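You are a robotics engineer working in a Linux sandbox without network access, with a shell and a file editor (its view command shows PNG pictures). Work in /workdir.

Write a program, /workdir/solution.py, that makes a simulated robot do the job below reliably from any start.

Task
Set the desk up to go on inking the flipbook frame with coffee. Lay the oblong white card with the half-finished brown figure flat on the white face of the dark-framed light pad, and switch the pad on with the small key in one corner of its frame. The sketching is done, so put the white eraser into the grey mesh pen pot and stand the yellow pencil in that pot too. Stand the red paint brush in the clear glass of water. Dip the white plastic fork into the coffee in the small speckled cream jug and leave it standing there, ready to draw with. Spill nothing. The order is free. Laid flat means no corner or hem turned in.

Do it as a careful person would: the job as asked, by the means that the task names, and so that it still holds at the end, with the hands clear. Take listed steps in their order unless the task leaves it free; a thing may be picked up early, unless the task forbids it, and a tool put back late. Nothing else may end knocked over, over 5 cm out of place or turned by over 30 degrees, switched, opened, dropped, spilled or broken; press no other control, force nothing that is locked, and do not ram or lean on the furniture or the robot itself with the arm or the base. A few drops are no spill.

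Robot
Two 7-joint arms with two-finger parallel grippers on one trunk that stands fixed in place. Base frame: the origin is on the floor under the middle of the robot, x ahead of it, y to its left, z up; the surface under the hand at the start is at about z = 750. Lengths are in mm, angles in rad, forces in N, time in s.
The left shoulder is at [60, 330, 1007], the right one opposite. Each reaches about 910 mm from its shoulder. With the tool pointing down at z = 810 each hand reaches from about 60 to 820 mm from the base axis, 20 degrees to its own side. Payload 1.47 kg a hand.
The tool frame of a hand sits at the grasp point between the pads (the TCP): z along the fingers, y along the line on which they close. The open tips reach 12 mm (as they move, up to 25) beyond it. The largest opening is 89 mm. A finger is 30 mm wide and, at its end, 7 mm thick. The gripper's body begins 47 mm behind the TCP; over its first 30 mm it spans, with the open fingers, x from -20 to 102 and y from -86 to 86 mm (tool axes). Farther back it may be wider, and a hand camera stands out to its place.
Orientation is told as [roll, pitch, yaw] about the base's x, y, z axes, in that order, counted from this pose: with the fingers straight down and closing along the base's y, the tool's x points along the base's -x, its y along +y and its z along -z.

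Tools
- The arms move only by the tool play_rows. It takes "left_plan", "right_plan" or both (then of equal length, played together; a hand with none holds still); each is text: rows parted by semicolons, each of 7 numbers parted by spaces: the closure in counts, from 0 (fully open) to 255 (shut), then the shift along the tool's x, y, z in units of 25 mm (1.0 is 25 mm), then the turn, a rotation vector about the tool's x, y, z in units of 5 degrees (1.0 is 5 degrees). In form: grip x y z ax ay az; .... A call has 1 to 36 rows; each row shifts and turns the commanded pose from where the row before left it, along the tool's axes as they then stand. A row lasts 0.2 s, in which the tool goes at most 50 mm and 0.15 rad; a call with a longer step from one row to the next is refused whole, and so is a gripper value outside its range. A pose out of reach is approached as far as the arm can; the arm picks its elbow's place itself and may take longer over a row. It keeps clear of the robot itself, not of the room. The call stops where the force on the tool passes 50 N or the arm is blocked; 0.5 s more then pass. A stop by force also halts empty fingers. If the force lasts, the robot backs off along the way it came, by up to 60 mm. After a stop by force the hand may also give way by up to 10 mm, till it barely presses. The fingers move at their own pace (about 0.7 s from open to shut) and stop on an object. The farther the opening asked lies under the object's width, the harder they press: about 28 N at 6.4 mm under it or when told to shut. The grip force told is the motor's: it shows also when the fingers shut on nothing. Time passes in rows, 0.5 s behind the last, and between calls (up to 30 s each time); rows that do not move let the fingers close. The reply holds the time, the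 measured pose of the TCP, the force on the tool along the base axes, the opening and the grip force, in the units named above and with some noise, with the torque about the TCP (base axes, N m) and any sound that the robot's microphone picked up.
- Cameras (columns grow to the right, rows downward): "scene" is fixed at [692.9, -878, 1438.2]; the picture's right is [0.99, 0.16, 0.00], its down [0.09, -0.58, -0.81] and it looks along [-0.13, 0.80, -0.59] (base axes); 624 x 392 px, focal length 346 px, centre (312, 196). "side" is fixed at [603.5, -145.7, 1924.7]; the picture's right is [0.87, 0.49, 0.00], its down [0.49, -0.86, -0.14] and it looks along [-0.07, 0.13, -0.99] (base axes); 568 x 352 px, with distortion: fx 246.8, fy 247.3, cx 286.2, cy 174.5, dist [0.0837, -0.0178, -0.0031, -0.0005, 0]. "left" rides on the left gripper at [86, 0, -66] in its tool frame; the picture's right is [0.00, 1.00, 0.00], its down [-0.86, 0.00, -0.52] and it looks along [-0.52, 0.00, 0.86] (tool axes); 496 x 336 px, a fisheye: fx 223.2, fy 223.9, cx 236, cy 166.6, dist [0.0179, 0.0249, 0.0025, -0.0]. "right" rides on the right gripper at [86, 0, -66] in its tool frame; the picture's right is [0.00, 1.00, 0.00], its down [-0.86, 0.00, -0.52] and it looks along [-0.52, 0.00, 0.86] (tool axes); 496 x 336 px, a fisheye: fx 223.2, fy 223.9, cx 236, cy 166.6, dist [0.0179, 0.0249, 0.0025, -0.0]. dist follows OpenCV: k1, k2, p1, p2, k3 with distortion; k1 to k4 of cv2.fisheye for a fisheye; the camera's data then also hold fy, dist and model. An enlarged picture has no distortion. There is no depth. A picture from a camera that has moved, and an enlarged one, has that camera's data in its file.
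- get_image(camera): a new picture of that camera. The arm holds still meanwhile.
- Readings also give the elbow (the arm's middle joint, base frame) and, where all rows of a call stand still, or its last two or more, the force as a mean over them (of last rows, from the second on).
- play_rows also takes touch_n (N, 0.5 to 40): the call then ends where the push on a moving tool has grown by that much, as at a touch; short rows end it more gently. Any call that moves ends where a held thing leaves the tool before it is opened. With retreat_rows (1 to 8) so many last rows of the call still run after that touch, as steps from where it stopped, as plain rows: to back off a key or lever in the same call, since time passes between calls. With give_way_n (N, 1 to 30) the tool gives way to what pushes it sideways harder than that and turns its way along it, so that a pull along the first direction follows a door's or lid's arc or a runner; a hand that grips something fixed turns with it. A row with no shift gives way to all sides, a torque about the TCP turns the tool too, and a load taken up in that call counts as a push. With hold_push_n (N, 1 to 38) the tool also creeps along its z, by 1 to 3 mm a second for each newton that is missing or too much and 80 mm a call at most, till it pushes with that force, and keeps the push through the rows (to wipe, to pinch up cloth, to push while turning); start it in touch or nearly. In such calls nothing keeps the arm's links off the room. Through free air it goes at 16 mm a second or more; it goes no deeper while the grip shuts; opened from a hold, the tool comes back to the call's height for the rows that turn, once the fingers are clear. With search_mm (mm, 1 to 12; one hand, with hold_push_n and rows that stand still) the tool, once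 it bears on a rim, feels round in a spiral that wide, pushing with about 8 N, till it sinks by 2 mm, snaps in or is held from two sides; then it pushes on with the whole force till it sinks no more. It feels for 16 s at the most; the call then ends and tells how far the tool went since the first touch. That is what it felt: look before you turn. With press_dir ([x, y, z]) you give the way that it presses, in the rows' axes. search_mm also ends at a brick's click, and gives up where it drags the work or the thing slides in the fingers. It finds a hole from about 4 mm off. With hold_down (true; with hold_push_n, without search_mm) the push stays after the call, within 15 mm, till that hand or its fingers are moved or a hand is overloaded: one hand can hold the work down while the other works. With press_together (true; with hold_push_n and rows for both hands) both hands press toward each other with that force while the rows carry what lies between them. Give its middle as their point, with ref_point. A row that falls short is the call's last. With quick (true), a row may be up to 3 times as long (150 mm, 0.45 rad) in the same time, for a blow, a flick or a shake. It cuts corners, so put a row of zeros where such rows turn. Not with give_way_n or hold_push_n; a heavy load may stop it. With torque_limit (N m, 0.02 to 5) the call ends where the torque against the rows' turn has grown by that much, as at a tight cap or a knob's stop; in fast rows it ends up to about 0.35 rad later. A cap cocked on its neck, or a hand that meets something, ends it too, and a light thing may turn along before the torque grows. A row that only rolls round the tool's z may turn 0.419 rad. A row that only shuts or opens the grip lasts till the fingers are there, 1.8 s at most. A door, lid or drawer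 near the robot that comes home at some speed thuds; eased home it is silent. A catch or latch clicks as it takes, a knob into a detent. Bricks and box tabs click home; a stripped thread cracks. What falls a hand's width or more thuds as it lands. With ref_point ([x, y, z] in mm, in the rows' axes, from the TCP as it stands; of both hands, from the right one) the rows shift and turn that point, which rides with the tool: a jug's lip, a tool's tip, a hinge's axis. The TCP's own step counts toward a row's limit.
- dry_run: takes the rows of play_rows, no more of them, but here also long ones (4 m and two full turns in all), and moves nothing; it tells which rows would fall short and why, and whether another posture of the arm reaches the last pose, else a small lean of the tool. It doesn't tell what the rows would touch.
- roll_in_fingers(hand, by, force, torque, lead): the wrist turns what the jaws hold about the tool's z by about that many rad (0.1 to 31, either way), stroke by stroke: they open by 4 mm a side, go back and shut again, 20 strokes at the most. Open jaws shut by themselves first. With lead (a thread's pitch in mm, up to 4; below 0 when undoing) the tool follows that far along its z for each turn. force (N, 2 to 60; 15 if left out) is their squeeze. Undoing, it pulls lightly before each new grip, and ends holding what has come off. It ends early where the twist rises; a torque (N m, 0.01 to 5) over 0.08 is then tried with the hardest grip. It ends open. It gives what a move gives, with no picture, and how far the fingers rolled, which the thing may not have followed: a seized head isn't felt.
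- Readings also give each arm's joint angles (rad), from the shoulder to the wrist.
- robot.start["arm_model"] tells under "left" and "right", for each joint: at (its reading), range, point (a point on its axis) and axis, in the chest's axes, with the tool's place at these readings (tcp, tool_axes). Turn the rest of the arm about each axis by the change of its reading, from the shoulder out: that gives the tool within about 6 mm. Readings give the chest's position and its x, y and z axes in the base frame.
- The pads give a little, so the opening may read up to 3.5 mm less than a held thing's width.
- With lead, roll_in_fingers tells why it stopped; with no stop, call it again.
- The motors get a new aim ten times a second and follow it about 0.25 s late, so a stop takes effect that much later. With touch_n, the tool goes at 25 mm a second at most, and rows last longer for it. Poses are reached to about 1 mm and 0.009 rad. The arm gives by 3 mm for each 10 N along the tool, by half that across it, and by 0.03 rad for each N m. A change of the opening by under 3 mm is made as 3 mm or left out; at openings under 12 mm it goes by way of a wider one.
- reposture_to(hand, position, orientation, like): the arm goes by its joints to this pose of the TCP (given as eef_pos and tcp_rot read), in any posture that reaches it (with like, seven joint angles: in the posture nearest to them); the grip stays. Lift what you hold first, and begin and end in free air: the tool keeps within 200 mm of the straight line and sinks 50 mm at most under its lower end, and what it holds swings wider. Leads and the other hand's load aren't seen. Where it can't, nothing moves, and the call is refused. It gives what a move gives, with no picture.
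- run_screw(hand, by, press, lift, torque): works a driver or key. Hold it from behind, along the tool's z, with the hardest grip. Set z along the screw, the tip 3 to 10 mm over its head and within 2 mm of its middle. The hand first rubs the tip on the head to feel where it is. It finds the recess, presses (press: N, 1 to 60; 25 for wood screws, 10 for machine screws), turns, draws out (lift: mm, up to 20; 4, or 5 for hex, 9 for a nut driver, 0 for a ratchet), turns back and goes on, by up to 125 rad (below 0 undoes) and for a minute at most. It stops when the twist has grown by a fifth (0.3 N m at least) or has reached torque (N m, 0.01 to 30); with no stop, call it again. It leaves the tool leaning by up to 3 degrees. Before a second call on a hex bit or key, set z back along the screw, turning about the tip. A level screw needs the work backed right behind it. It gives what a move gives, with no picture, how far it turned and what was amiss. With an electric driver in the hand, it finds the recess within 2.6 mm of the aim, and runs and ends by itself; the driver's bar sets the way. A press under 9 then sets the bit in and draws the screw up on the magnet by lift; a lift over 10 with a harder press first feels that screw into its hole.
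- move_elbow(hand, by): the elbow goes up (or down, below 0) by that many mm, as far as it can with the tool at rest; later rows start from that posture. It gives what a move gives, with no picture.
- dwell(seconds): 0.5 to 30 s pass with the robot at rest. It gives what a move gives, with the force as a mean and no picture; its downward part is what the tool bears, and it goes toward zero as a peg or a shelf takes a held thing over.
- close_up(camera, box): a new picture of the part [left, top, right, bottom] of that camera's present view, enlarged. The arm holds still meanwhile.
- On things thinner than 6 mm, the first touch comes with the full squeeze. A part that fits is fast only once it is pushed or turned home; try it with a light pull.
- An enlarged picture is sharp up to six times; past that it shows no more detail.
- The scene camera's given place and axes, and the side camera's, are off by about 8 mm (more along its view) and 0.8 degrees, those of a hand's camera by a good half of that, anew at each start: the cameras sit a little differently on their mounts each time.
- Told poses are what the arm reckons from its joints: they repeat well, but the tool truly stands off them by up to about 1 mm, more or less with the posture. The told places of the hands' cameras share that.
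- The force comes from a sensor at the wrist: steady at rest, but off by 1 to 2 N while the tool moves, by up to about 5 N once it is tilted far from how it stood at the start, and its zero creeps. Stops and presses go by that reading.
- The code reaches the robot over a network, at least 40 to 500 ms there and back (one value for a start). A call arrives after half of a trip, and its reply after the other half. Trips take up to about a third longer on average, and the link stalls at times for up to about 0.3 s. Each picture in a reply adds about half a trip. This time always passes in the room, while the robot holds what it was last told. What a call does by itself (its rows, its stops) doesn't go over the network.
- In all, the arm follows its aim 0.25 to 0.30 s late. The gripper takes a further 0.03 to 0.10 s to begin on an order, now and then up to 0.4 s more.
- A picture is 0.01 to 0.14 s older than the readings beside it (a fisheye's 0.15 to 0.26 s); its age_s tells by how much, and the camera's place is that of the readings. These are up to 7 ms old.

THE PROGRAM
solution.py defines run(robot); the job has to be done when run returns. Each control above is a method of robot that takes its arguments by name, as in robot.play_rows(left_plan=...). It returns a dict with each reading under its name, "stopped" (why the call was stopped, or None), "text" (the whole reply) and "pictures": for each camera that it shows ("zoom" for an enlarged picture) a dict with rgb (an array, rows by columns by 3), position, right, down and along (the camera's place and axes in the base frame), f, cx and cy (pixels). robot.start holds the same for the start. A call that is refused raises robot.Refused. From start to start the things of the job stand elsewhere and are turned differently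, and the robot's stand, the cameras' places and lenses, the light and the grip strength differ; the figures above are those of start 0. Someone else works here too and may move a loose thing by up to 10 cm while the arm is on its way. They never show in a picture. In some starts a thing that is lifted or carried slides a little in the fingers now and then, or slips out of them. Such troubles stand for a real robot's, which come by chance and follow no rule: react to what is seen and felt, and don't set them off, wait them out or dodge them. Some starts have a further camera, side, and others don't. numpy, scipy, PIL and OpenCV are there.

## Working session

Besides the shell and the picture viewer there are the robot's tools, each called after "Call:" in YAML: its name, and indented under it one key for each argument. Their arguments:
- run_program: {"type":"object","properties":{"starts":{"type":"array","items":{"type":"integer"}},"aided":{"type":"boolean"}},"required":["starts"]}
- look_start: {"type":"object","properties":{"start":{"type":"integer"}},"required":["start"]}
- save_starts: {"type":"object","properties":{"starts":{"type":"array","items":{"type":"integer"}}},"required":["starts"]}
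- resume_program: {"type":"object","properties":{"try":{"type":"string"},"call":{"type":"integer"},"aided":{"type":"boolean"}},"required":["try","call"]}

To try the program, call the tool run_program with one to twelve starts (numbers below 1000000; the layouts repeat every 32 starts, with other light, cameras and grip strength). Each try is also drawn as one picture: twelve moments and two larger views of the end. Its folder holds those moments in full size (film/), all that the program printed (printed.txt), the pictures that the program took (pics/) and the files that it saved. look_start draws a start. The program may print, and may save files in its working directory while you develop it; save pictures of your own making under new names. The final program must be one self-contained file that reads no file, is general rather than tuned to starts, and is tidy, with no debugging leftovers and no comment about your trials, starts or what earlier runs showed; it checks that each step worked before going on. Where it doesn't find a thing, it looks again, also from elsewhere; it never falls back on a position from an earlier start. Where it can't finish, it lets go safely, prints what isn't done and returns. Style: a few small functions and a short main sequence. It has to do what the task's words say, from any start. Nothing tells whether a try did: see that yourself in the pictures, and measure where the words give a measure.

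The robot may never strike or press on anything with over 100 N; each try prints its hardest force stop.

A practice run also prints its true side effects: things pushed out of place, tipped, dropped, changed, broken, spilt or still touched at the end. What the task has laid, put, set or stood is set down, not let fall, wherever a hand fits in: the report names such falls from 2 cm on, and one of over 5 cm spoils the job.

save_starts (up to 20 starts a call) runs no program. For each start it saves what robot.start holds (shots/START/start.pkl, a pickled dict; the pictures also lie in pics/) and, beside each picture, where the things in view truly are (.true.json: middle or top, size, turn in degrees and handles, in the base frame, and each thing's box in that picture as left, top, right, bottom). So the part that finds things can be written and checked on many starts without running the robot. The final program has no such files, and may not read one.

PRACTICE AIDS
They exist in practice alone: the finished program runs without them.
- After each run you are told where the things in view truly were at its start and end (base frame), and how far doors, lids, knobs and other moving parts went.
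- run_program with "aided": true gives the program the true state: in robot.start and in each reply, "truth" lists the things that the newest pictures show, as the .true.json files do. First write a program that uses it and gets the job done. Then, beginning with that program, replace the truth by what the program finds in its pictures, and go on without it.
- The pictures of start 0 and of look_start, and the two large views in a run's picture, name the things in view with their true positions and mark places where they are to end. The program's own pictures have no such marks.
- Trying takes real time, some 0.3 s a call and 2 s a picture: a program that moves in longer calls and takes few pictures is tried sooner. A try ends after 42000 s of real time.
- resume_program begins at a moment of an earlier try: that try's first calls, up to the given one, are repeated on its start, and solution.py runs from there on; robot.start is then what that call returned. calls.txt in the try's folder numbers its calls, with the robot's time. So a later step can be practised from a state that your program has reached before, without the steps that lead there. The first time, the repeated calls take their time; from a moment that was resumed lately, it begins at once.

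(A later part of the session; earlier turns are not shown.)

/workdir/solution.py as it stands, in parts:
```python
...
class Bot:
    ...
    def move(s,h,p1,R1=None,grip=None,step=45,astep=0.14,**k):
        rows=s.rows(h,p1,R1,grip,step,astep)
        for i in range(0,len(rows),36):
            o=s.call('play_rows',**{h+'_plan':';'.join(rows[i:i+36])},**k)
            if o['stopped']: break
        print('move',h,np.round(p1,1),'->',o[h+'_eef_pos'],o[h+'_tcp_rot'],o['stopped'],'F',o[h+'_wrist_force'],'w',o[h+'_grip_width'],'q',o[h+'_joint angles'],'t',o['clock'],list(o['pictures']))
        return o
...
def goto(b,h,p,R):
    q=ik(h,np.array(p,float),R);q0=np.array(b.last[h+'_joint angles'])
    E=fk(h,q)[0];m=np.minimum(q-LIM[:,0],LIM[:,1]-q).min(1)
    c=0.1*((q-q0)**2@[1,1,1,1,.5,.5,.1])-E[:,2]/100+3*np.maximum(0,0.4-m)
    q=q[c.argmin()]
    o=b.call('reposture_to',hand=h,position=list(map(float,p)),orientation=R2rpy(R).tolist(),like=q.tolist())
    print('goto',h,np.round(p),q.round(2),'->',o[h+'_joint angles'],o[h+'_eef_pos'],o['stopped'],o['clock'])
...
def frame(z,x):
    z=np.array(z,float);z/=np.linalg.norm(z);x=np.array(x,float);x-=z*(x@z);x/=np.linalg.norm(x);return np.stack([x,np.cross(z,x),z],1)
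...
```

```bash
cd /workdir; mkdir -p src; cat > src/10_base.py <<'E'
"""Set the desk up for inking: card on the lit pad, tools into their pots.

Lengths are in mm and angles in rad; poses are 4 x 4 matrices in the base frame.
"""
from dataclasses import dataclass, replace
from itertools import product

import cv2
import numpy as np
from scipy import ndimage
from scipy.optimize import least_squares
from scipy.spatial.distance import cdist
from scipy.spatial.transform import Rotation

DEG = np.pi / 180
UP = np.array([0.0, 0.0, 1.0])
DESK_Z = 750.0


class Failed(Exception):
    """A step did not work out; it may be tried again after a new look."""


# ---------------------------------------------------------------- geometry

def heading(yaw):
    return np.array([np.cos(yaw), np.sin(yaw), 0.0])


def bearing(vector):
    return np.arctan2(vector[1], vector[0])


def wrap(angle):
    return (angle + np.pi) % (2 * np.pi) - np.pi


def on_desk(xy, height=0.0):
    return np.array([xy[0], xy[1], DESK_Z + height])


def turn(axis, angle):
    """Rotation matrices about the coordinate axis 0, 1 or 2."""
    angle = np.asarray(angle, float)
    j, k = (axis + 1) % 3, (axis + 2) % 3
    matrix = np.zeros(angle.shape + (3, 3))
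    matrix[..., axis, axis] = 1
    matrix[..., j, j] = matrix[..., k, k] = np.cos(angle)
    matrix[..., k, j], matrix[..., j, k] = np.sin(angle), -np.sin(angle)
    return matrix


def axes_from(z, x):
    """Right-handed axes with the given z, and x as near to the given one as may be."""
    z = z / np.linalg.norm(z)
    y = np.cross(z, x)
    y /= np.linalg.norm(y)
    return np.stack([np.cross(y, z), y, z], axis=1)


def leaning(yaw, tilt):
    """Tool axes with the fingers tilted from straight down toward a heading, x on that side."""
    ahead = heading(yaw)
    return axes_from(ahead * np.sin(tilt) - UP * np.cos(tilt), ahead * np.cos(tilt) + UP * np.sin(tilt))


def pose_of(axes, place, point=(0, 0, 0)):
    """The pose with these axes that has its own `point` at `place`."""
    pose = np.eye(4)
    pose[:3, :3] = axes
    pose[:3, 3] = place - axes @ point
    return pose


def shifted(pose, shift):
    return pose_of(pose[:3, :3], pose[:3, 3] + shift)


def apply(pose, points):
    return np.asarray(points) @ pose[:3, :3].T + pose[:3, 3]


def steps_between(start, end, step, angle_step=0.12):
    """Evenly spaced poses that lead from start (left out) to end."""
    shift = end[:3, 3] - start[:3, 3]
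    spin = Rotation.from_matrix(start[:3, :3].T @ end[:3, :3]).as_rotvec()
    count = int(max(np.linalg.norm(shift) / step, np.linalg.norm(spin) / angle_step)) + 1
    return [pose_of(start[:3, :3] @ Rotation.from_rotvec(spin * s).as_matrix(), start[:3, 3] + shift * s)
            for s in np.arange(1, count + 1) / count]


# ---------------------------------------------------------------- arm model

SHOULDER = {"left": np.array([60.0, 330.0, 1007.0]), "right": np.array([60.0, -330.0, 1007.0])}
JOINT_SIGN = {"left": np.array([-1, 1, -1, 1, -1, 1, -1]), "right": np.ones(7)}
JOINT_LOW = np.array([-3.054, -2.024, -3.054, -0.052, -3.054, -1.658, -3.054])
JOINT_HIGH = np.array([3.054, 2.059, 3.054, 3.159, 3.054, 3.106, 3.054])
UPPER_ARM = np.array([52.5, 0.0, 293.0])
FOREARM = np.array([-77.5, 0.0, 342.5])
WRIST_TO_TCP = np.array([-76.0, 0.0, 246.8])
ELBOW_STRAIGHT = 0.39984
FULL_OPENING = 89.0
FINGER_REACH = 25.0
FINGER_HALF_WIDTH = 15.0
CAMERA_IN_TOOL = pose_of(axes_from(np.array([-0.517, 0, 0.856]), [0, 1, 0]), np.array([86.0, 0, -66.0]))


def forward(side, joints):
    """Elbow, wrist, TCP and tool axes for an array of postures."""
    q = np.moveaxis(joints * JOINT_SIGN[side], -1, 0)
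    upper = turn(2, q[0]) @ turn(1, q[1]) @ turn(2, q[2])
    fore = upper @ turn(1, q[3])
    hand = fore @ turn(2, q[4]) @ turn(1, q[5])
    elbow = SHOULDER[side] + upper @ UPPER_ARM
    wrist = elbow + fore @ FOREARM
    return elbow, wrist, wrist + hand @ WRIST_TO_TCP, hand @ turn(2, q[6] + np.pi)


def inverse(side, pose):
    """The postures that reach a pose, solved in closed form for a sweep of the last joint."""
    q7 = np.linspace(-2.95, 2.95, 200)
    hand = pose[:3, :3] @ turn(2, -q7 - np.pi)
    span = pose[:3, 3] - hand @ WRIST_TO_TCP - SHOULDER[side]
    a, b = np.linalg.norm(UPPER_ARM), np.linalg.norm(FOREARM)
    found = []
    with np.errstate(invalid="ignore"):
        q4 = ELBOW_STRAIGHT + np.arccos(((span ** 2).sum(1) - a * a - b * b) / (2 * a * b))
        along_fore = (turn(1, -q4) @ UPPER_ARM + FOREARM)[:, 2]
        x, y, z = np.einsum("nji,nj->in", hand, span)
        for wrist_flip, flip in product((1, -1), repeat=2):
            q6 = wrist_flip * np.arccos(along_fore / np.hypot(x, z)) - np.arctan2(x, z)
            q5 = np.pi - np.arctan2(y, x * np.cos(q6) + z * np.sin(q6))
            upper = hand @ turn(1, -q6) @ turn(2, -q5) @ turn(1, -q4)
            q1 = np.arctan2(flip * upper[:, 1, 2], flip * upper[:, 0, 2])
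            q3 = np.arctan2(flip * upper[:, 2, 1], -flip * upper[:, 2, 0])
            found.append(np.stack([q1, flip * np.arccos(upper[:, 2, 2]), q3, q4, wrap(q5), wrap(q6), q7], 1))
    joints = np.concatenate(found) * JOINT_SIGN[side]
    inside = ((joints > JOINT_LOW + 0.1) & (joints < JOINT_HIGH - 0.1)).all(1)
    return joints[inside & (joints[:, 3] > ELBOW_STRAIGHT + 0.3)]


def strain(side, joints):
    """How awkward postures are: near a joint's end, stretched out, twisted or with the elbow low."""
    margin = np.minimum(joints - JOINT_LOW, JOINT_HIGH - joints)
    elbow, wrist = (point - SHOULDER[side] for point in forward(side, joints)[:2])
    sideways = np.cross(UP, wrist)
    swivel = np.arctan2((elbow * sideways).sum(1) * np.linalg.norm(wrist, axis=1),
                        (elbow * np.cross(wrist, sideways)).sum(1))
    return (3 * np.maximum(0.35 - margin, 0).sum(1) + 3 * np.maximum(ELBOW_STRAIGHT + 0.6 - joints[:, 3], 0)
            + swivel ** 2 + np.maximum(np.abs(joints[:, 2]) - 1.5, 0))


def hand_balls(opening):
    """Balls (x, y, z, radius) in the tool frame that cover the hand, but for its fingertips."""
    finger, link = opening / 2 + 5, 40 + 0.42 * opening
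    pairs = [(0, finger, 0, 14), (0, finger, -22, 14), (0, link, -48, 13), (0, 26, -75, 30), (0, 20, -120, 38)]
    single = [(-36, 0, -78, 18), (-36, 0, -105, 18), (88, 0, -70, 24), (58, 0, -98, 16),
              (0, 0, -160, 48), (0, 0, -205, 48), (0, 0, -247, 52)]
    return np.array(pairs + [(x, -y, z, r) for x, y, z, r in pairs] + single, float)


def arm_balls(side, joints, tool_balls):
    """Centres (posture, ball, xyz) and radii of balls that cover the arm and the given tool balls."""
    elbow, wrist, tcp, axes = forward(side, joints)
    links = [elbow + s * (wrist - elbow) for s in np.linspace(0, 1, 5)] + [(elbow + SHOULDER[side]) / 2]
    tool = tcp[:, None] + tool_balls[:, :3] @ axes.transpose(0, 2, 1)
    return (np.concatenate([np.stack(links, 1), tool], 1),
            np.concatenate([[80, 80, 75, 70, 62, 75], tool_balls[:, 3]]))


E
cat > src/40_arm.py <<'E'
# ---------------------------------------------------------------- moving an arm

ROBOT_POSTS = [(60, 330, 70, 1070), (60, -330, 70, 1070), (-100, 0, 45, 2000)]
HEADROOM = ([470, 490, 700, 730], [1520, 1330, 1330, 1220])  # x, and the height under the lamps there


class Arm:
    """One arm with its gripper and camera. `desk` knows what stands in its way."""

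    def __init__(self, desk, side):
        self.desk, self.side = desk, side
        self.opening = FULL_OPENING
        self.load = np.zeros((0, 4))
        self.camera_error = np.eye(4)
        self.aim = self.pose

    def read(self, name):
        return np.array(self.desk.readings[f"{self.side}_{name}"], float)

    @property
    def pose(self):
        axes = Rotation.from_euler("xyz", self.read("tcp_rot")).as_matrix() @ turn(1, np.pi)
        return pose_of(axes, self.read("eef_pos"))

    @property
    def joints(self):
        return self.read("joint angles")

    @property
    def other(self):
        return next(arm for arm in self.desk.arms if arm is not self)

    def clearance(self, joints, tool_balls, mind_other=True):
        """The least gap, for each posture, to the desk, the lamps, standing things and the other arm."""
        centres, radii = arm_balls(self.side, joints, tool_balls)
        x, y, z = np.moveaxis(centres, -1, 0)
        gap = np.minimum(z - DESK_Z + 8, np.interp(x + radii, *HEADROOM) - z + 20)
        for post_x, post_y, radius, top in ROBOT_POSTS + self.desk.posts():
            beside, above = np.hypot(x - post_x, y - post_y) - radius, z - top
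            gap = np.minimum(gap, np.hypot(np.maximum(beside, 0), np.maximum(above, 0))
                             + np.minimum(np.maximum(beside, above), 0))
        if mind_other:
            others, sizes = arm_balls(self.other.side, self.other.joints[None], hand_balls(FULL_OPENING))
            apart = cdist(centres.reshape(-1, 3), others[0]) - sizes - 10
            gap = np.minimum(gap, apart.min(1).reshape(gap.shape))
        gap[:, 5] = np.inf  # the upper arm joins its own post
        return (gap - radii).min(1)

    def posture_for(self, poses, opening, gap=4.0):
        """(cost, joints): the best posture at the first pose from which the tool can go straight
        through the others, or None."""
        way = poses[:1] + [p for a, b in zip(poses, poses[1:]) for p in steps_between(a, b, 70, 0.4)]
        joints = cost = None
        for pose in reversed(way):
            options = inverse(self.side, pose)
            if not len(options):
                return None
            if joints is None:
                joints, cost = options, np.zeros(len(options))
            else:
                jump = cdist(joints, options)
                smooth = jump.min(1) < 0.9
                joints, cost = options[jump.argmin(1)][smooth], cost[smooth]
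            room = self.clearance(joints, hand_balls(opening), mind_other=False)
            cost = np.maximum(cost, strain(self.side, joints) + np.maximum(gap + 12 - room, 0) / 12)
            keep = (room > gap) & (cost < 4)
            if not keep.any():
                return None
            joints, cost = joints[keep], cost[keep]
        best = np.argmin(cost + 0.08 * np.abs(joints - self.joints).sum(1))
        return cost[best], joints[best]

    def route_to(self, goal):
        """Postures to pass, with straight moves of the joints between them, to get to `goal`."""
        start, rng = self.joints, np.random.default_rng(0)
        balls = np.vstack([hand_balls(self.opening), [(0, 0, 15, 20)], self.load])
        ends = self.clearance(np.array([start, goal]), balls)
        share = np.linspace(0, 1, 16)[:, None, None]
        for spread, count in ((0, 1), (0.25, 60), (0.5, 120), (0.8, 200), (1.2, 300)):
            noise = rng.normal(0, spread, (1, count, 7)) + rng.normal(0, spread / 2, (2, count, 7))
            vias = start + np.array([0.25, 0.75])[:, None, None] * (goal - start) + noise
            stops = [start + 0 * vias[0], *np.clip(vias, JOINT_LOW + 0.15, JOINT_HIGH - 0.15), goal + 0 * vias[0]]
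            path = np.concatenate([a + share * (b - a) for a, b in zip(stops, stops[1:])])
            room = self.clearance(path.reshape(-1, 7), balls).reshape(-1, count)
            wanted = np.minimum(*(end - 3 + 60 * np.abs(path - q)[..., :6].max(2) for end, q in zip(ends, (start, goal))))
            good = (room > np.minimum(wanted, 30)).all(0) & (path[..., 3].min(0) > ELBOW_STRAIGHT + 0.1)
            if good.any():
                length = np.linalg.norm(np.diff(path, axis=0), axis=2).sum(0)
                best = np.where(good, length, np.inf).argmin()
                return [stop[best] for stop in stops[1:]] if spread else [goal]
        raise Failed(f"the {self.side} arm has no free way")

    def reposture(self, goal, splits=2):
        """Move by the joints; a stretch that the robot refuses is halved."""
        _, _, tcp, axes = forward(self.side, goal)
        angles = Rotation.from_matrix(axes @ turn(1, np.pi)).as_euler("xyz")
        try:
            reply = self.desk.call("reposture_to", hand=self.side, position=tcp.tolist(),
                                   orientation=angles.tolist(), like=goal.tolist())
        except Failed:
            if not splits:
                raise
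            self.reposture((self.joints + goal) / 2, splits - 1)
            self.reposture(goal, splits - 1)
            return
        self.aim = self.pose
        if reply["stopped"]:
            raise Failed(reply["stopped"])

    def travel(self, goal):
        """Go to a posture through free air, with the other arm out of the way."""
        self.other.park()
        for stop in self.route_to(goal):
            self.reposture(stop)

    def park(self):
        """Fold the arm up beside the robot, off the desk."""
        goal = np.array([-0.6, -0.6, 0, 2.2, 0, 1.3, self.joints[6]])
        if np.abs(goal - self.joints).max() > 0.3:
            for stop in self.route_to(goal):
                self.reposture(stop)

    def move(self, *poses, step=25.0, opening=None, **options):
        """Move straight through the poses, `step` mm a row. Returns why it stopped early, or None."""
        self.opening = self.opening if opening is None else opening
        grip = round(255 * (1 - self.opening / FULL_OPENING))
        way = [self.aim]
        for pose in poses or [self.aim]:
            way += steps_between(way[-1], pose, step)
        rows = []
        for before, after in zip(way, way[1:]):
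            change = np.linalg.inv(before) @ after
            spin = Rotation.from_matrix(change[:3, :3]).as_rotvec() / (5 * DEG)
            rows.append(" ".join([str(grip)] + [f"{v:.4f}" for v in (*change[:3, 3] / 25, *spin)]))
        for first in range(0, len(rows), 36):
            plan = {f"{self.side}_plan": ";".join(rows[first:first + 36])}
            stopped = self.desk.call("play_rows", **plan, **options)["stopped"]
            if stopped:
                self.aim = self.pose
                if "touch_n" not in options:
                    raise Failed(stopped)
                return stopped
        self.aim = way[-1]
        if np.linalg.norm(self.pose[:3, 3] - self.aim[:3, 3]) > 10:
            self.aim = self.pose
            raise Failed(f"the {self.side} hand fell short of its aim")
        return None

    def view_posture(self, target, distance):
        """(cost, joints) with the camera looking down at a point, clear of the fingers, or None."""
        outward = bearing(target - SHOULDER[self.side])
        sight = pose_of(turn(1, -17 * DEG), CAMERA_IN_TOOL[:3, 3])
        options = []
        for slant, roll in product(np.array([0, 15, 30, 45]) * DEG, np.arange(8) * 45 * DEG):
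            if options and min(o[0] for o in options) < 3 * slant + 0.3:
                break
            eye = pose_of(leaning(outward, slant) @ turn(2, roll), target, (0, 0, distance))
            found = self.posture_for([eye @ np.linalg.inv(sight)], FULL_OPENING, gap=25)
            if found:
                options.append((found[0] + 3 * slant + 0.05 * np.abs(found[1] - self.joints).sum(), found[1]))
        return min(options, key=lambda o: o[0], default=None)


E
cat src/10_base.py src/40_arm.py > solution.py; cat >> solution.py <<'E'
import pickle,time
class Desk:
    def __init__(s,robot):
        s.robot=robot;s.readings=dict(robot.start);s.arms=[Arm(s,'left'),Arm(s,'right')];s.T={}
        s.upd(robot.start)
    def upd(s,o):
        for t in o.get('truth',[]): s.T[t['name']]=t
    def call(s,n,**k):
        try: o=getattr(s.robot,n)(**k)
        except s.robot.Refused as e: print('REF',n,e);raise Failed(str(e))
        s.readings.update(o);s.upd(o);return o
    def posts(s): return [(*s.T[n]['centre'][:2],50,850) for n in ('pen pot','rinsing glass','small coffee jug') if n in s.T]
def run(robot):
    d=Desk(robot);out=[]
    def save(tag,arm,p):
        out.append(dict(tag=tag,side=arm.side,pic=p,truth=dict(d.T),pose=arm.pose))
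    for a in d.arms: save('start',a,robot.start['pictures'][a.side])
    for a in d.arms:
        sg=1 if a.side=='left' else -1
        for x,y,yaw,sl in ((400,60,-60,0),(600,40,-30,5),(600,380,10,5),(400,430,80,0)):
            cam=pose_of(leaning(sg*yaw*DEG,sl*DEG)@turn(2,np.pi/2),np.array([x,sg*y,1150.]))
            f=a.posture_for([cam@np.linalg.inv(CAMERA_IN_TOOL)],89)
            a.travel(f[1]);save('survey',a,d.call('get_image',camera=a.side)['pictures'][a.side])
        for n,h,D in ((('light pad face',9,330),('half-inked card',0,260),('pen pot',98,220),('pencil',0,260),('eraser',0,260)) if sg>0 else (('stained plastic fork',0,260),('small coffee jug',80,220),('paint brush',0,260),('rinsing glass',92,220))):
            t=d.T[n];c=t.get('centre',t.get('top'));t0=time.time()
            f=a.view_posture(on_desk(np.array(c[:2])+np.random.normal(0,5,2),h),D)
            if not f: print('noview',n);continue
            try: a.travel(f[1])
            except Failed as e: print(n,e);continue
            save(n,a,d.call('close_up',camera=a.side,box=[124,0,348,224])['pictures']['zoom'])
    pickle.dump(out,open('data.pkl','wb'))
E
python3 - <<'E'
import pickle,time
exec(open('/workdir/solution.py').read())
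class R: start=pickle.load(open('/workdir/shots/0/start.pkl','rb'))
d=Desk(R)
for a in d.arms:
    sg=1 if a.side=='left' else -1
    print('park',[x.round() for x in forward(a.side,np.array([-0.6, -0.6, 0, 2.2, 0, 1.3,0]))[:3]])
    d.readings[a.other.side+'_joint angles']=[-0.6, -0.6, 0, 2.2, 0, 1.3,0]
    for x,y,yaw,sl in ((400,60,-60,0),(600,40,-30,5),(600,380,10,5),(400,430,80,0)):
        cam=pose_of(leaning(sg*yaw*DEG,sl*DEG)@turn(2,np.pi/2),np.array([x,sg*y,1150.]))
        t=time.time();T=cam@np.linalg.inv(CAMERA_IN_TOOL);f=a.posture_for([T],89);t1=time.time()
        print(T[:3,3].round(),T[:3,2].round(2),f and (f[0].round(2),f[1].round(2),len(a.route_to(f[1]))),t1-t,time.time()-t1)
        d.readings[a.side+'_joint angles']=f[1]
    for P in ((886,-351*-sg,830),(258,4,750),(775,220*sg,760)):
        t=time.time();f=a.view_posture(np.array(P,float),260);print(f,time.time()-t)
for s in range(6):
    p=pickle.load(open(f'/workdir/shots/{s}/start.pkl','rb'))['pictures']['left'];print(p['f'],p['cx'],p['cy'],p.get('model'),p['rgb'].shape)
E
```

```text
park [array([ -41.,  261., 1278.]), array([ 244.,  456., 1346.]), array([ 353.,  531., 1124.])]
[ 380.   94. 1049.] [ 0.26 -0.45 -0.86] (np.float64(0.01), array([ 0.68, -0.64, -0.13,  2.56,  0.25,  0.75, -0.64]), 1) 0.002469778060913086 0.001567840576171875
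[ 574.   55. 1046.] [ 0.51 -0.29 -0.81] (np.float64(0.0), array([ 0.49, -0.04, -0.  ,  2.13,  0.05,  0.43, -0.07]), 1) 0.002078533172607422 0.0011281967163085938
[ 570.  375. 1046.] [ 0.58  0.1  -0.81] (np.float64(0.0), array([-0.1 , -0.28,  0.02,  2.37, -0.12,  0.43,  0.19]), 1) 0.0016896724700927734 0.0010411739349365234
[ 393.  391. 1049.] [ 0.09  0.51 -0.86] (np.float64(0.0), array([ 0.06, -0.55,  0.09,  2.4 , -0.52,  1.31,  1.68]), 1) 0.0017881393432617188 0.0010516643524169922
(np.float64(1.032984604831527), array([-0.0943767 ,  0.50111408,  0.08358398,  1.55362589, -0.07187291,
        0.53054   ,  0.04447236])) 0.006324052810668945
(np.float64(0.26985577287597634), array([ 0.66589823, -0.50578978,  0.09277458,  2.69669225,  0.41091399,
        0.8427722 , -1.31934673])) 0.003520965576171875
(np.float64(0.22569410511827293), array([ 0.0597247 ,  0.46965326,  0.11202877,  1.61270537, -0.07283096,
        0.76600521,  0.04447236])) 0.0013167858123779297
park [array([ -41., -261., 1278.]), array([ 244., -456., 1346.]), array([ 353., -531., 1124.])]
[ 380.  -94. 1049.] [ 0.26  0.45 -0.86] (np.float64(0.0), array([ 0.53, -0.63, -0.01,  2.55,  0.37,  0.78, -0.73]), 1) 0.0015726089477539062 0.0011098384857177734
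[ 574.  -55. 1046.] [ 0.51  0.29 -0.81] (np.float64(0.0), array([ 0.49, -0.04, -0.  ,  2.13,  0.05,  0.43, -0.07]), 1) 0.001558065414428711 0.0010154247283935547
[ 570. -375. 1046.] [ 0.58 -0.1  -0.81] (np.float64(0.0), array([-0.1 , -0.28,  0.02,  2.37, -0.12,  0.43,  0.19]), 1) 0.001634836196899414 0.001013040542602539
[ 393. -391. 1049.] [ 0.09 -0.51 -0.86] (np.float64(0.0), array([ 0.06, -0.55,  0.09,  2.4 , -0.52,  1.31,  1.68]), 1) 0.0017058849334716797 0.0009992122650146484
(np.float64(1.032984604831527), array([-0.0943767 ,  0.50111408,  0.08358398,  1.55362589, -0.07187291,
        0.53054   ,  0.04447236])) 0.0061495304107666016
(np.float64(0.1354906343661765), array([ 1.20897451, -0.48032326,  0.0818084 ,  2.68480533, -0.30236281,
        0.80455623,  1.23040201])) 0.0040857791900634766
(np.float64(0.22569410511827281), array([ 0.0597247 ,  0.46965326,  0.11202877,  1.61270537, -0.07283096,
        0.76600521,  0.04447236])) 0.0013544559478759766
223.2 236.0 166.6 fisheye (336, 496, 3)
223.2 236.0 166.6 fisheye (336, 496, 3)
223.2 236.0 166.6 fisheye (336, 496, 3)
223.2 236.0 166.6 fisheye (336, 496, 3)
223.2 236.0 166.6 fisheye (336, 496, 3)
223.2 236.0 166.6 fisheye (336, 496, 3)
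```

Call:
run_program:
  starts: [2,4,13,14]
  aided: true

```text
start 2: the program ran to its end; ended at 56 s after 44 calls; force stops 0; side effects: none; picture: runs/009_start2/film.png
truly, at the start (base frame, mm): half-inked card middle [660.0, -70.0, 750.0], its own corners [[611.0, 5.0, 750.0], [613.0, -147.0, 750.0], [709.0, -146.0, 750.0], [708.0, 6.0, 750.0]], 100% lying open; light pad face top [725.0, 170.0, 759.0], turned -90.0 degrees; eraser middle [569.0, 30.0, 755.0], turned 21.0 degrees; pen pot middle [505.0, 118.0, 799.0], turned -152.0 degrees; pencil middle [570.0, -93.0, 754.0], turned -149.0 degrees; paint brush middle [617.0, -552.0, 753.0], turned -134.0 degrees; rinsing glass middle [409.0, -506.0, 796.0], turned -50.0 degrees; stained plastic fork middle [848.0, -272.0, 756.0], turned -1.0 degrees; small coffee jug middle [680.0, -410.0, 790.0], turned -98.0 degrees
truly, at the end (base frame, mm): half-inked card middle [660.0, -70.0, 750.0], its own corners [[611.0, 5.0, 750.0], [613.0, -147.0, 750.0], [709.0, -146.0, 750.0], [708.0, 6.0, 750.0]], 100% lying open; light pad face top [725.0, 170.0, 759.0], turned -90.0 degrees; light pad power key middle [803.0, 67.0, 759.0], slid to -0.0 (shut 0.0, open 2.0); eraser middle [569.0, 30.0, 755.0], turned 21.0 degrees; pen pot middle [505.0, 118.0, 799.0], turned -152.0 degrees; pencil middle [570.0, -93.0, 754.0], turned -149.0 degrees; paint brush middle [617.0, -552.0, 753.0], turned -134.0 degrees; rinsing glass middle [409.0, -506.0, 796.0], turned -50.0 degrees; stained plastic fork middle [848.0, -272.0, 756.0], turned -1.0 degrees; small coffee jug middle [680.0, -410.0, 790.0], turned -98.0 degrees
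truly, parts that move: light pad power key slides from 0 (shut) to 2 (open) mm: -0 at the start, -0 to -0 on the way, -0 at the end; lens flap turns from 0 (shut) to 150 (open) degrees: 0 at the start, 0 to 0 on the way, 0 at the end; camera power dial turns from 0 (shut) to 60 (open) degrees: 0 at the start, 0 to 0 on the way, 0 at the end; camera carriage slides from -160 (shut) to 40 (open) mm: -0.1 at the start, -0.1 to -0.1 on the way, -0.1 at the end; key lamp switch turns from -8 (shut) to 8 (open) degrees: 8 at the start, 8 to 8 on the way, 8 at the end; dial turns from 0 (shut) to 355 (open) degrees: 0 at the start, 0 to 0 on the way, 0 at the end

start 4: the program ran to its end; ended at 64 s after 40 calls; force stops 0; side effects: none; picture: runs/009_start4/film.png
truly, at the start (base frame, mm): half-inked card middle [710.0, -20.0, 750.0], its own corners [[662.0, 56.0, 750.0], [662.0, -96.0, 750.0], [758.0, -96.0, 750.0], [758.0, 56.0, 750.0]], 100% lying open; light pad face top [775.0, 220.0, 759.0], turned -90.0 degrees; eraser middle [647.0, -128.0, 755.0], turned -150.0 degrees; pen pot middle [558.0, 458.0, 799.0], turned -1.0 degrees; pencil middle [443.0, 176.0, 754.0], turned -127.0 degrees; paint brush middle [709.0, -280.0, 753.0], turned 178.0 degrees; rinsing glass middle [560.0, -558.0, 796.0], turned -148.0 degrees; stained plastic fork middle [442.0, -247.0, 756.0], turned 151.0 degrees; small coffee jug middle [811.0, 16.0, 790.0], turned 79.0 degrees
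truly, at the end (base frame, mm): half-inked card middle [710.0, -20.0, 750.0], its own corners [[662.0, 56.0, 750.0], [662.0, -96.0, 750.0], [758.0, -96.0, 750.0], [758.0, 56.0, 750.0]], 100% lying open; light pad face top [775.0, 220.0, 759.0], turned -90.0 degrees; light pad power key middle [853.0, 117.0, 759.0], slid to -0.0 (shut 0.0, open 2.0); eraser middle [647.0, -128.0, 755.0], turned -150.0 degrees; pen pot middle [558.0, 458.0, 799.0], turned -1.0 degrees; pencil middle [443.0, 176.0, 754.0], turned -127.0 degrees; paint brush middle [709.0, -280.0, 753.0], turned 178.0 degrees; rinsing glass middle [560.0, -558.0, 796.0], turned -148.0 degrees; stained plastic fork middle [442.0, -247.0, 756.0], turned 151.0 degrees; small coffee jug middle [811.0, 16.0, 790.0], turned 79.0 degrees; paper napkin middle [720.0, -650.0, 750.0], its own corners [[643.0, -600.0, 750.0], [670.0, -727.0, 750.0], [797.0, -700.0, 751.0], [770.0, -573.0, 751.0]], 100% lying open
truly, parts that move: light pad power key slides from 0 (shut) to 2 (open) mm: -0 at the start, -0 to -0 on the way, -0 at the end; lens flap turns from 0 (shut) to 150 (open) degrees: 0 at the start, 0 to 0 on the way, 0 at the end; camera power dial turns from 0 (shut) to 60 (open) degrees: 0 at the start, 0 to 0 on the way, 0 at the end; camera carriage slides from -160 (shut) to 40 (open) mm: -0.1 at the start, -0.1 to -0.1 on the way, -0.1 at the end

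start 13: the program ran to its end; ended at 50 s after 38 calls; force stops 0; side effects: none; picture: runs/009_start13/film.png
truly, at the start (base frame, mm): half-inked card middle [610.0, -20.0, 750.0], its own corners [[562.0, 56.0, 750.0], [562.0, -96.0, 750.0], [658.0, -96.0, 750.0], [658.0, 56.0, 750.0]], 100% lying open; light pad face top [675.0, 220.0, 759.0], turned -90.0 degrees; eraser middle [512.0, -121.0, 755.0], turned -37.0 degrees; pen pot middle [541.0, 42.0, 799.0], turned -101.0 degrees; pencil middle [363.0, 50.0, 754.0], turned 101.0 degrees; paint brush middle [680.0, -465.0, 753.0], turned 119.0 degrees; rinsing glass middle [361.0, -202.0, 796.0], turned 106.0 degrees; stained plastic fork middle [735.0, -24.0, 756.0], turned 67.0 degrees; small coffee jug middle [606.0, -285.0, 790.0], turned 34.0 degrees
truly, at the end (base frame, mm): half-inked card middle [610.0, -20.0, 750.0], its own corners [[562.0, 56.0, 750.0], [562.0, -96.0, 750.0], [658.0, -96.0, 750.0], [658.0, 56.0, 750.0]], 100% lying open; light pad face top [675.0, 220.0, 759.0], turned -90.0 degrees; light pad power key middle [753.0, 117.0, 759.0], slid to -0.0 (shut 0.0, open 2.0); eraser middle [512.0, -121.0, 755.0], turned -37.0 degrees; pen pot middle [541.0, 42.0, 799.0], turned -101.0 degrees; pencil middle [363.0, 50.0, 754.0], turned 101.0 degrees; paint brush middle [680.0, -465.0, 753.0], turned 119.0 degrees; rinsing glass middle [361.0, -202.0, 796.0], turned 106.0 degrees; stained plastic fork middle [735.0, -24.0, 756.0], turned 67.0 degrees; small coffee jug middle [606.0, -285.0, 790.0], turned 34.0 degrees
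truly, parts that move: light pad power key slides from 0 (shut) to 2 (open) mm: -0 at the start, -0 to -0 on the way, -0 at the end; lens flap turns from 0 (shut) to 150 (open) degrees: 0 at the start, 0 to 0 on the way, 0 at the end; camera power dial turns from 0 (shut) to 60 (open) degrees: 0 at the start, 0 to 0 on the way, 0 at the end; camera carriage slides from -160 (shut) to 40 (open) mm: -0.1 at the start, -0.1 to -0.1 on the way, -0.1 at the end; key lamp switch turns from -8 (shut) to 8 (open) degrees: 8 at the start, 8 to 8 on the way, 8 at the end; desk fan speed dial turns from 0 (shut) to 120 (open) degrees: 0 at the start, 0 to 0 on the way, 0 at the end; desk fan vanes turns from 0 (shut) to 180 (open) degrees: 0 at the start, 0 to 0 on the way, 0 at the end

start 14: the program ran to its end; ended at 50 s after 38 calls; force stops 0; side effects: none; picture: runs/009_start14/film.png
truly, at the start (base frame, mm): half-inked card middle [510.0, 30.0, 750.0], its own corners [[462.0, 106.0, 750.0], [462.0, -46.0, 750.0], [558.0, -46.0, 750.0], [558.0, 106.0, 750.0]], 100% lying open; light pad face top [575.0, 270.0, 759.0], turned -90.0 degrees; eraser middle [258.0, 4.0, 755.0], turned 27.0 degrees; pen pot middle [358.0, 343.0, 799.0], turned -150.0 degrees; pencil middle [372.0, 116.0, 754.0], turned 33.0 degrees; paint brush middle [780.0, -333.0, 753.0], turned -126.0 degrees; rinsing glass middle [447.0, -454.0, 796.0], turned 6.0 degrees; stained plastic fork middle [583.0, -59.0, 756.0], turned 131.0 degrees; small coffee jug middle [598.0, -252.0, 790.0], turned -6.0 degrees; light pad middle [575.0, 270.0, 754.0], turned -90.0 degrees
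truly, at the end (base frame, mm): half-inked card middle [510.0, 30.0, 750.0], its own corners [[462.0, 106.0, 750.0], [462.0, -46.0, 750.0], [558.0, -46.0, 750.0], [558.0, 106.0, 750.0]], 100% lying open; light pad face top [575.0, 270.0, 759.0], turned -90.0 degrees; eraser middle [258.0, 4.0, 755.0], turned 27.0 degrees; pen pot middle [358.0, 343.0, 799.0], turned -150.0 degrees; pencil middle [372.0, 116.0, 754.0], turned 33.0 degrees; paint brush middle [780.0, -333.0, 753.0], turned -126.0 degrees; rinsing glass middle [447.0, -454.0, 796.0], turned 6.0 degrees; stained plastic fork middle [583.0, -59.0, 756.0], turned 131.0 degrees; small coffee jug middle [598.0, -252.0, 790.0], turned -6.0 degrees; paper napkin middle [520.0, -600.0, 750.0], its own corners [[443.0, -550.0, 750.0], [470.0, -677.0, 750.0], [597.0, -650.0, 751.0], [570.0, -523.0, 751.0]], 100% lying open; lens flap middle [717.0, 550.0, 1081.0], turned to 0.0 degrees (shut 0.0, open 150.0); shutter button middle [722.0, 522.0, 1159.0], slid to -0.0 (shut 0.0, open 3.0); camera power dial middle [722.0, 578.0, 1165.0], turned to 0.0 degrees (shut 0.0, open 60.0); camera carriage middle [758.0, 549.0, 1131.0], slid to -0.1 (shut -160.0, open 40.0); paint palette middle [750.0, -510.0, 757.0], turned -90.0 degrees; wrapped pack of cards middle [610.0, -740.0, 762.0], turned -10.0 degrees
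truly, parts that move: light pad power key slides from 0 (shut) to 2 (open) mm: -0 at the start, -0 to -0 on the way, -0 at the end; lens flap turns from 0 (shut) to 150 (open) degrees: 0 at the start, 0 to 0 on the way, 0 at the end; shutter button slides from 0 (shut) to 3 (open) mm: -0 at the start, -0 to -0 on the way, -0 at the end; camera carriage slides from -160 (shut) to 40 (open) mm: -0.1 at the start, -0.1 to -0.1 on the way, -0.1 at the end; camera power dial turns from 0 (shut) to 60 (open) degrees: 0 at the start, 0 to 0 on the way, 0 at the end; key lamp switch turns from -8 (shut) to 8 (open) degrees: 8 at the start, 8 to 8 on the way, 8 at the end; dial turns from 0 (shut) to 355 (open) degrees: 0 at the start, 0 to 0 on the way, 0 at the end
```

```bash
cd /workdir; ls runs; ls -la --time-style=full-iso runs/*/data.pkl solution.py
```

```text
002_start0
003_start0
004_start1
005_start4
006_start4
007_start4
008_start14
009_start13
009_start14
009_start2
009_start4
-rw-r--r-- 1 agent agent 11696064 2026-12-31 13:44:22.201233702 +0000 runs/009_start13/data.pkl
-rw-r--r-- 1 agent agent 11704343 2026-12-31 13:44:22.505233713 +0000 runs/009_start14/data.pkl
-rw-r--r-- 1 agent agent 11694047 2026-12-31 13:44:27.601233899 +0000 runs/009_start2/data.pkl
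-rw-r--r-- 1 agent agent 11692654 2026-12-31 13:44:29.953233985 +0000 runs/009_start4/data.pkl
-rw-r--r-- 1 agent agent    16983 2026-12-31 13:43:10.341231076 +0000 solution.py
```

```bash
cd /workdir; cp solution.py dev/collect_solution.py; cat runs/009*/printed.txt | head; python3 - <<'E'
import pickle,numpy as np,cv2
rows=[]
for s in (2,4,13,14):
    D=pickle.load(open(f'/workdir/runs/009_start{s}/data.pkl','rb'))
    g={d['tag']:d['pic']['rgb'] for d in D}
    sv=[d['pic']['rgb'] for d in D if d['tag']=='survey']
    rows.append(np.hstack([sv[6]]+[cv2.resize(g[n],(336,336),interpolation=cv2.INTER_AREA) for n in ('rinsing glass','small coffee jug','pen pot','stained plastic fork')]))
cv2.imwrite('/workdir/view/a.png',np.vstack(rows)[...,::-1])
E
```

```text
(no output)
```

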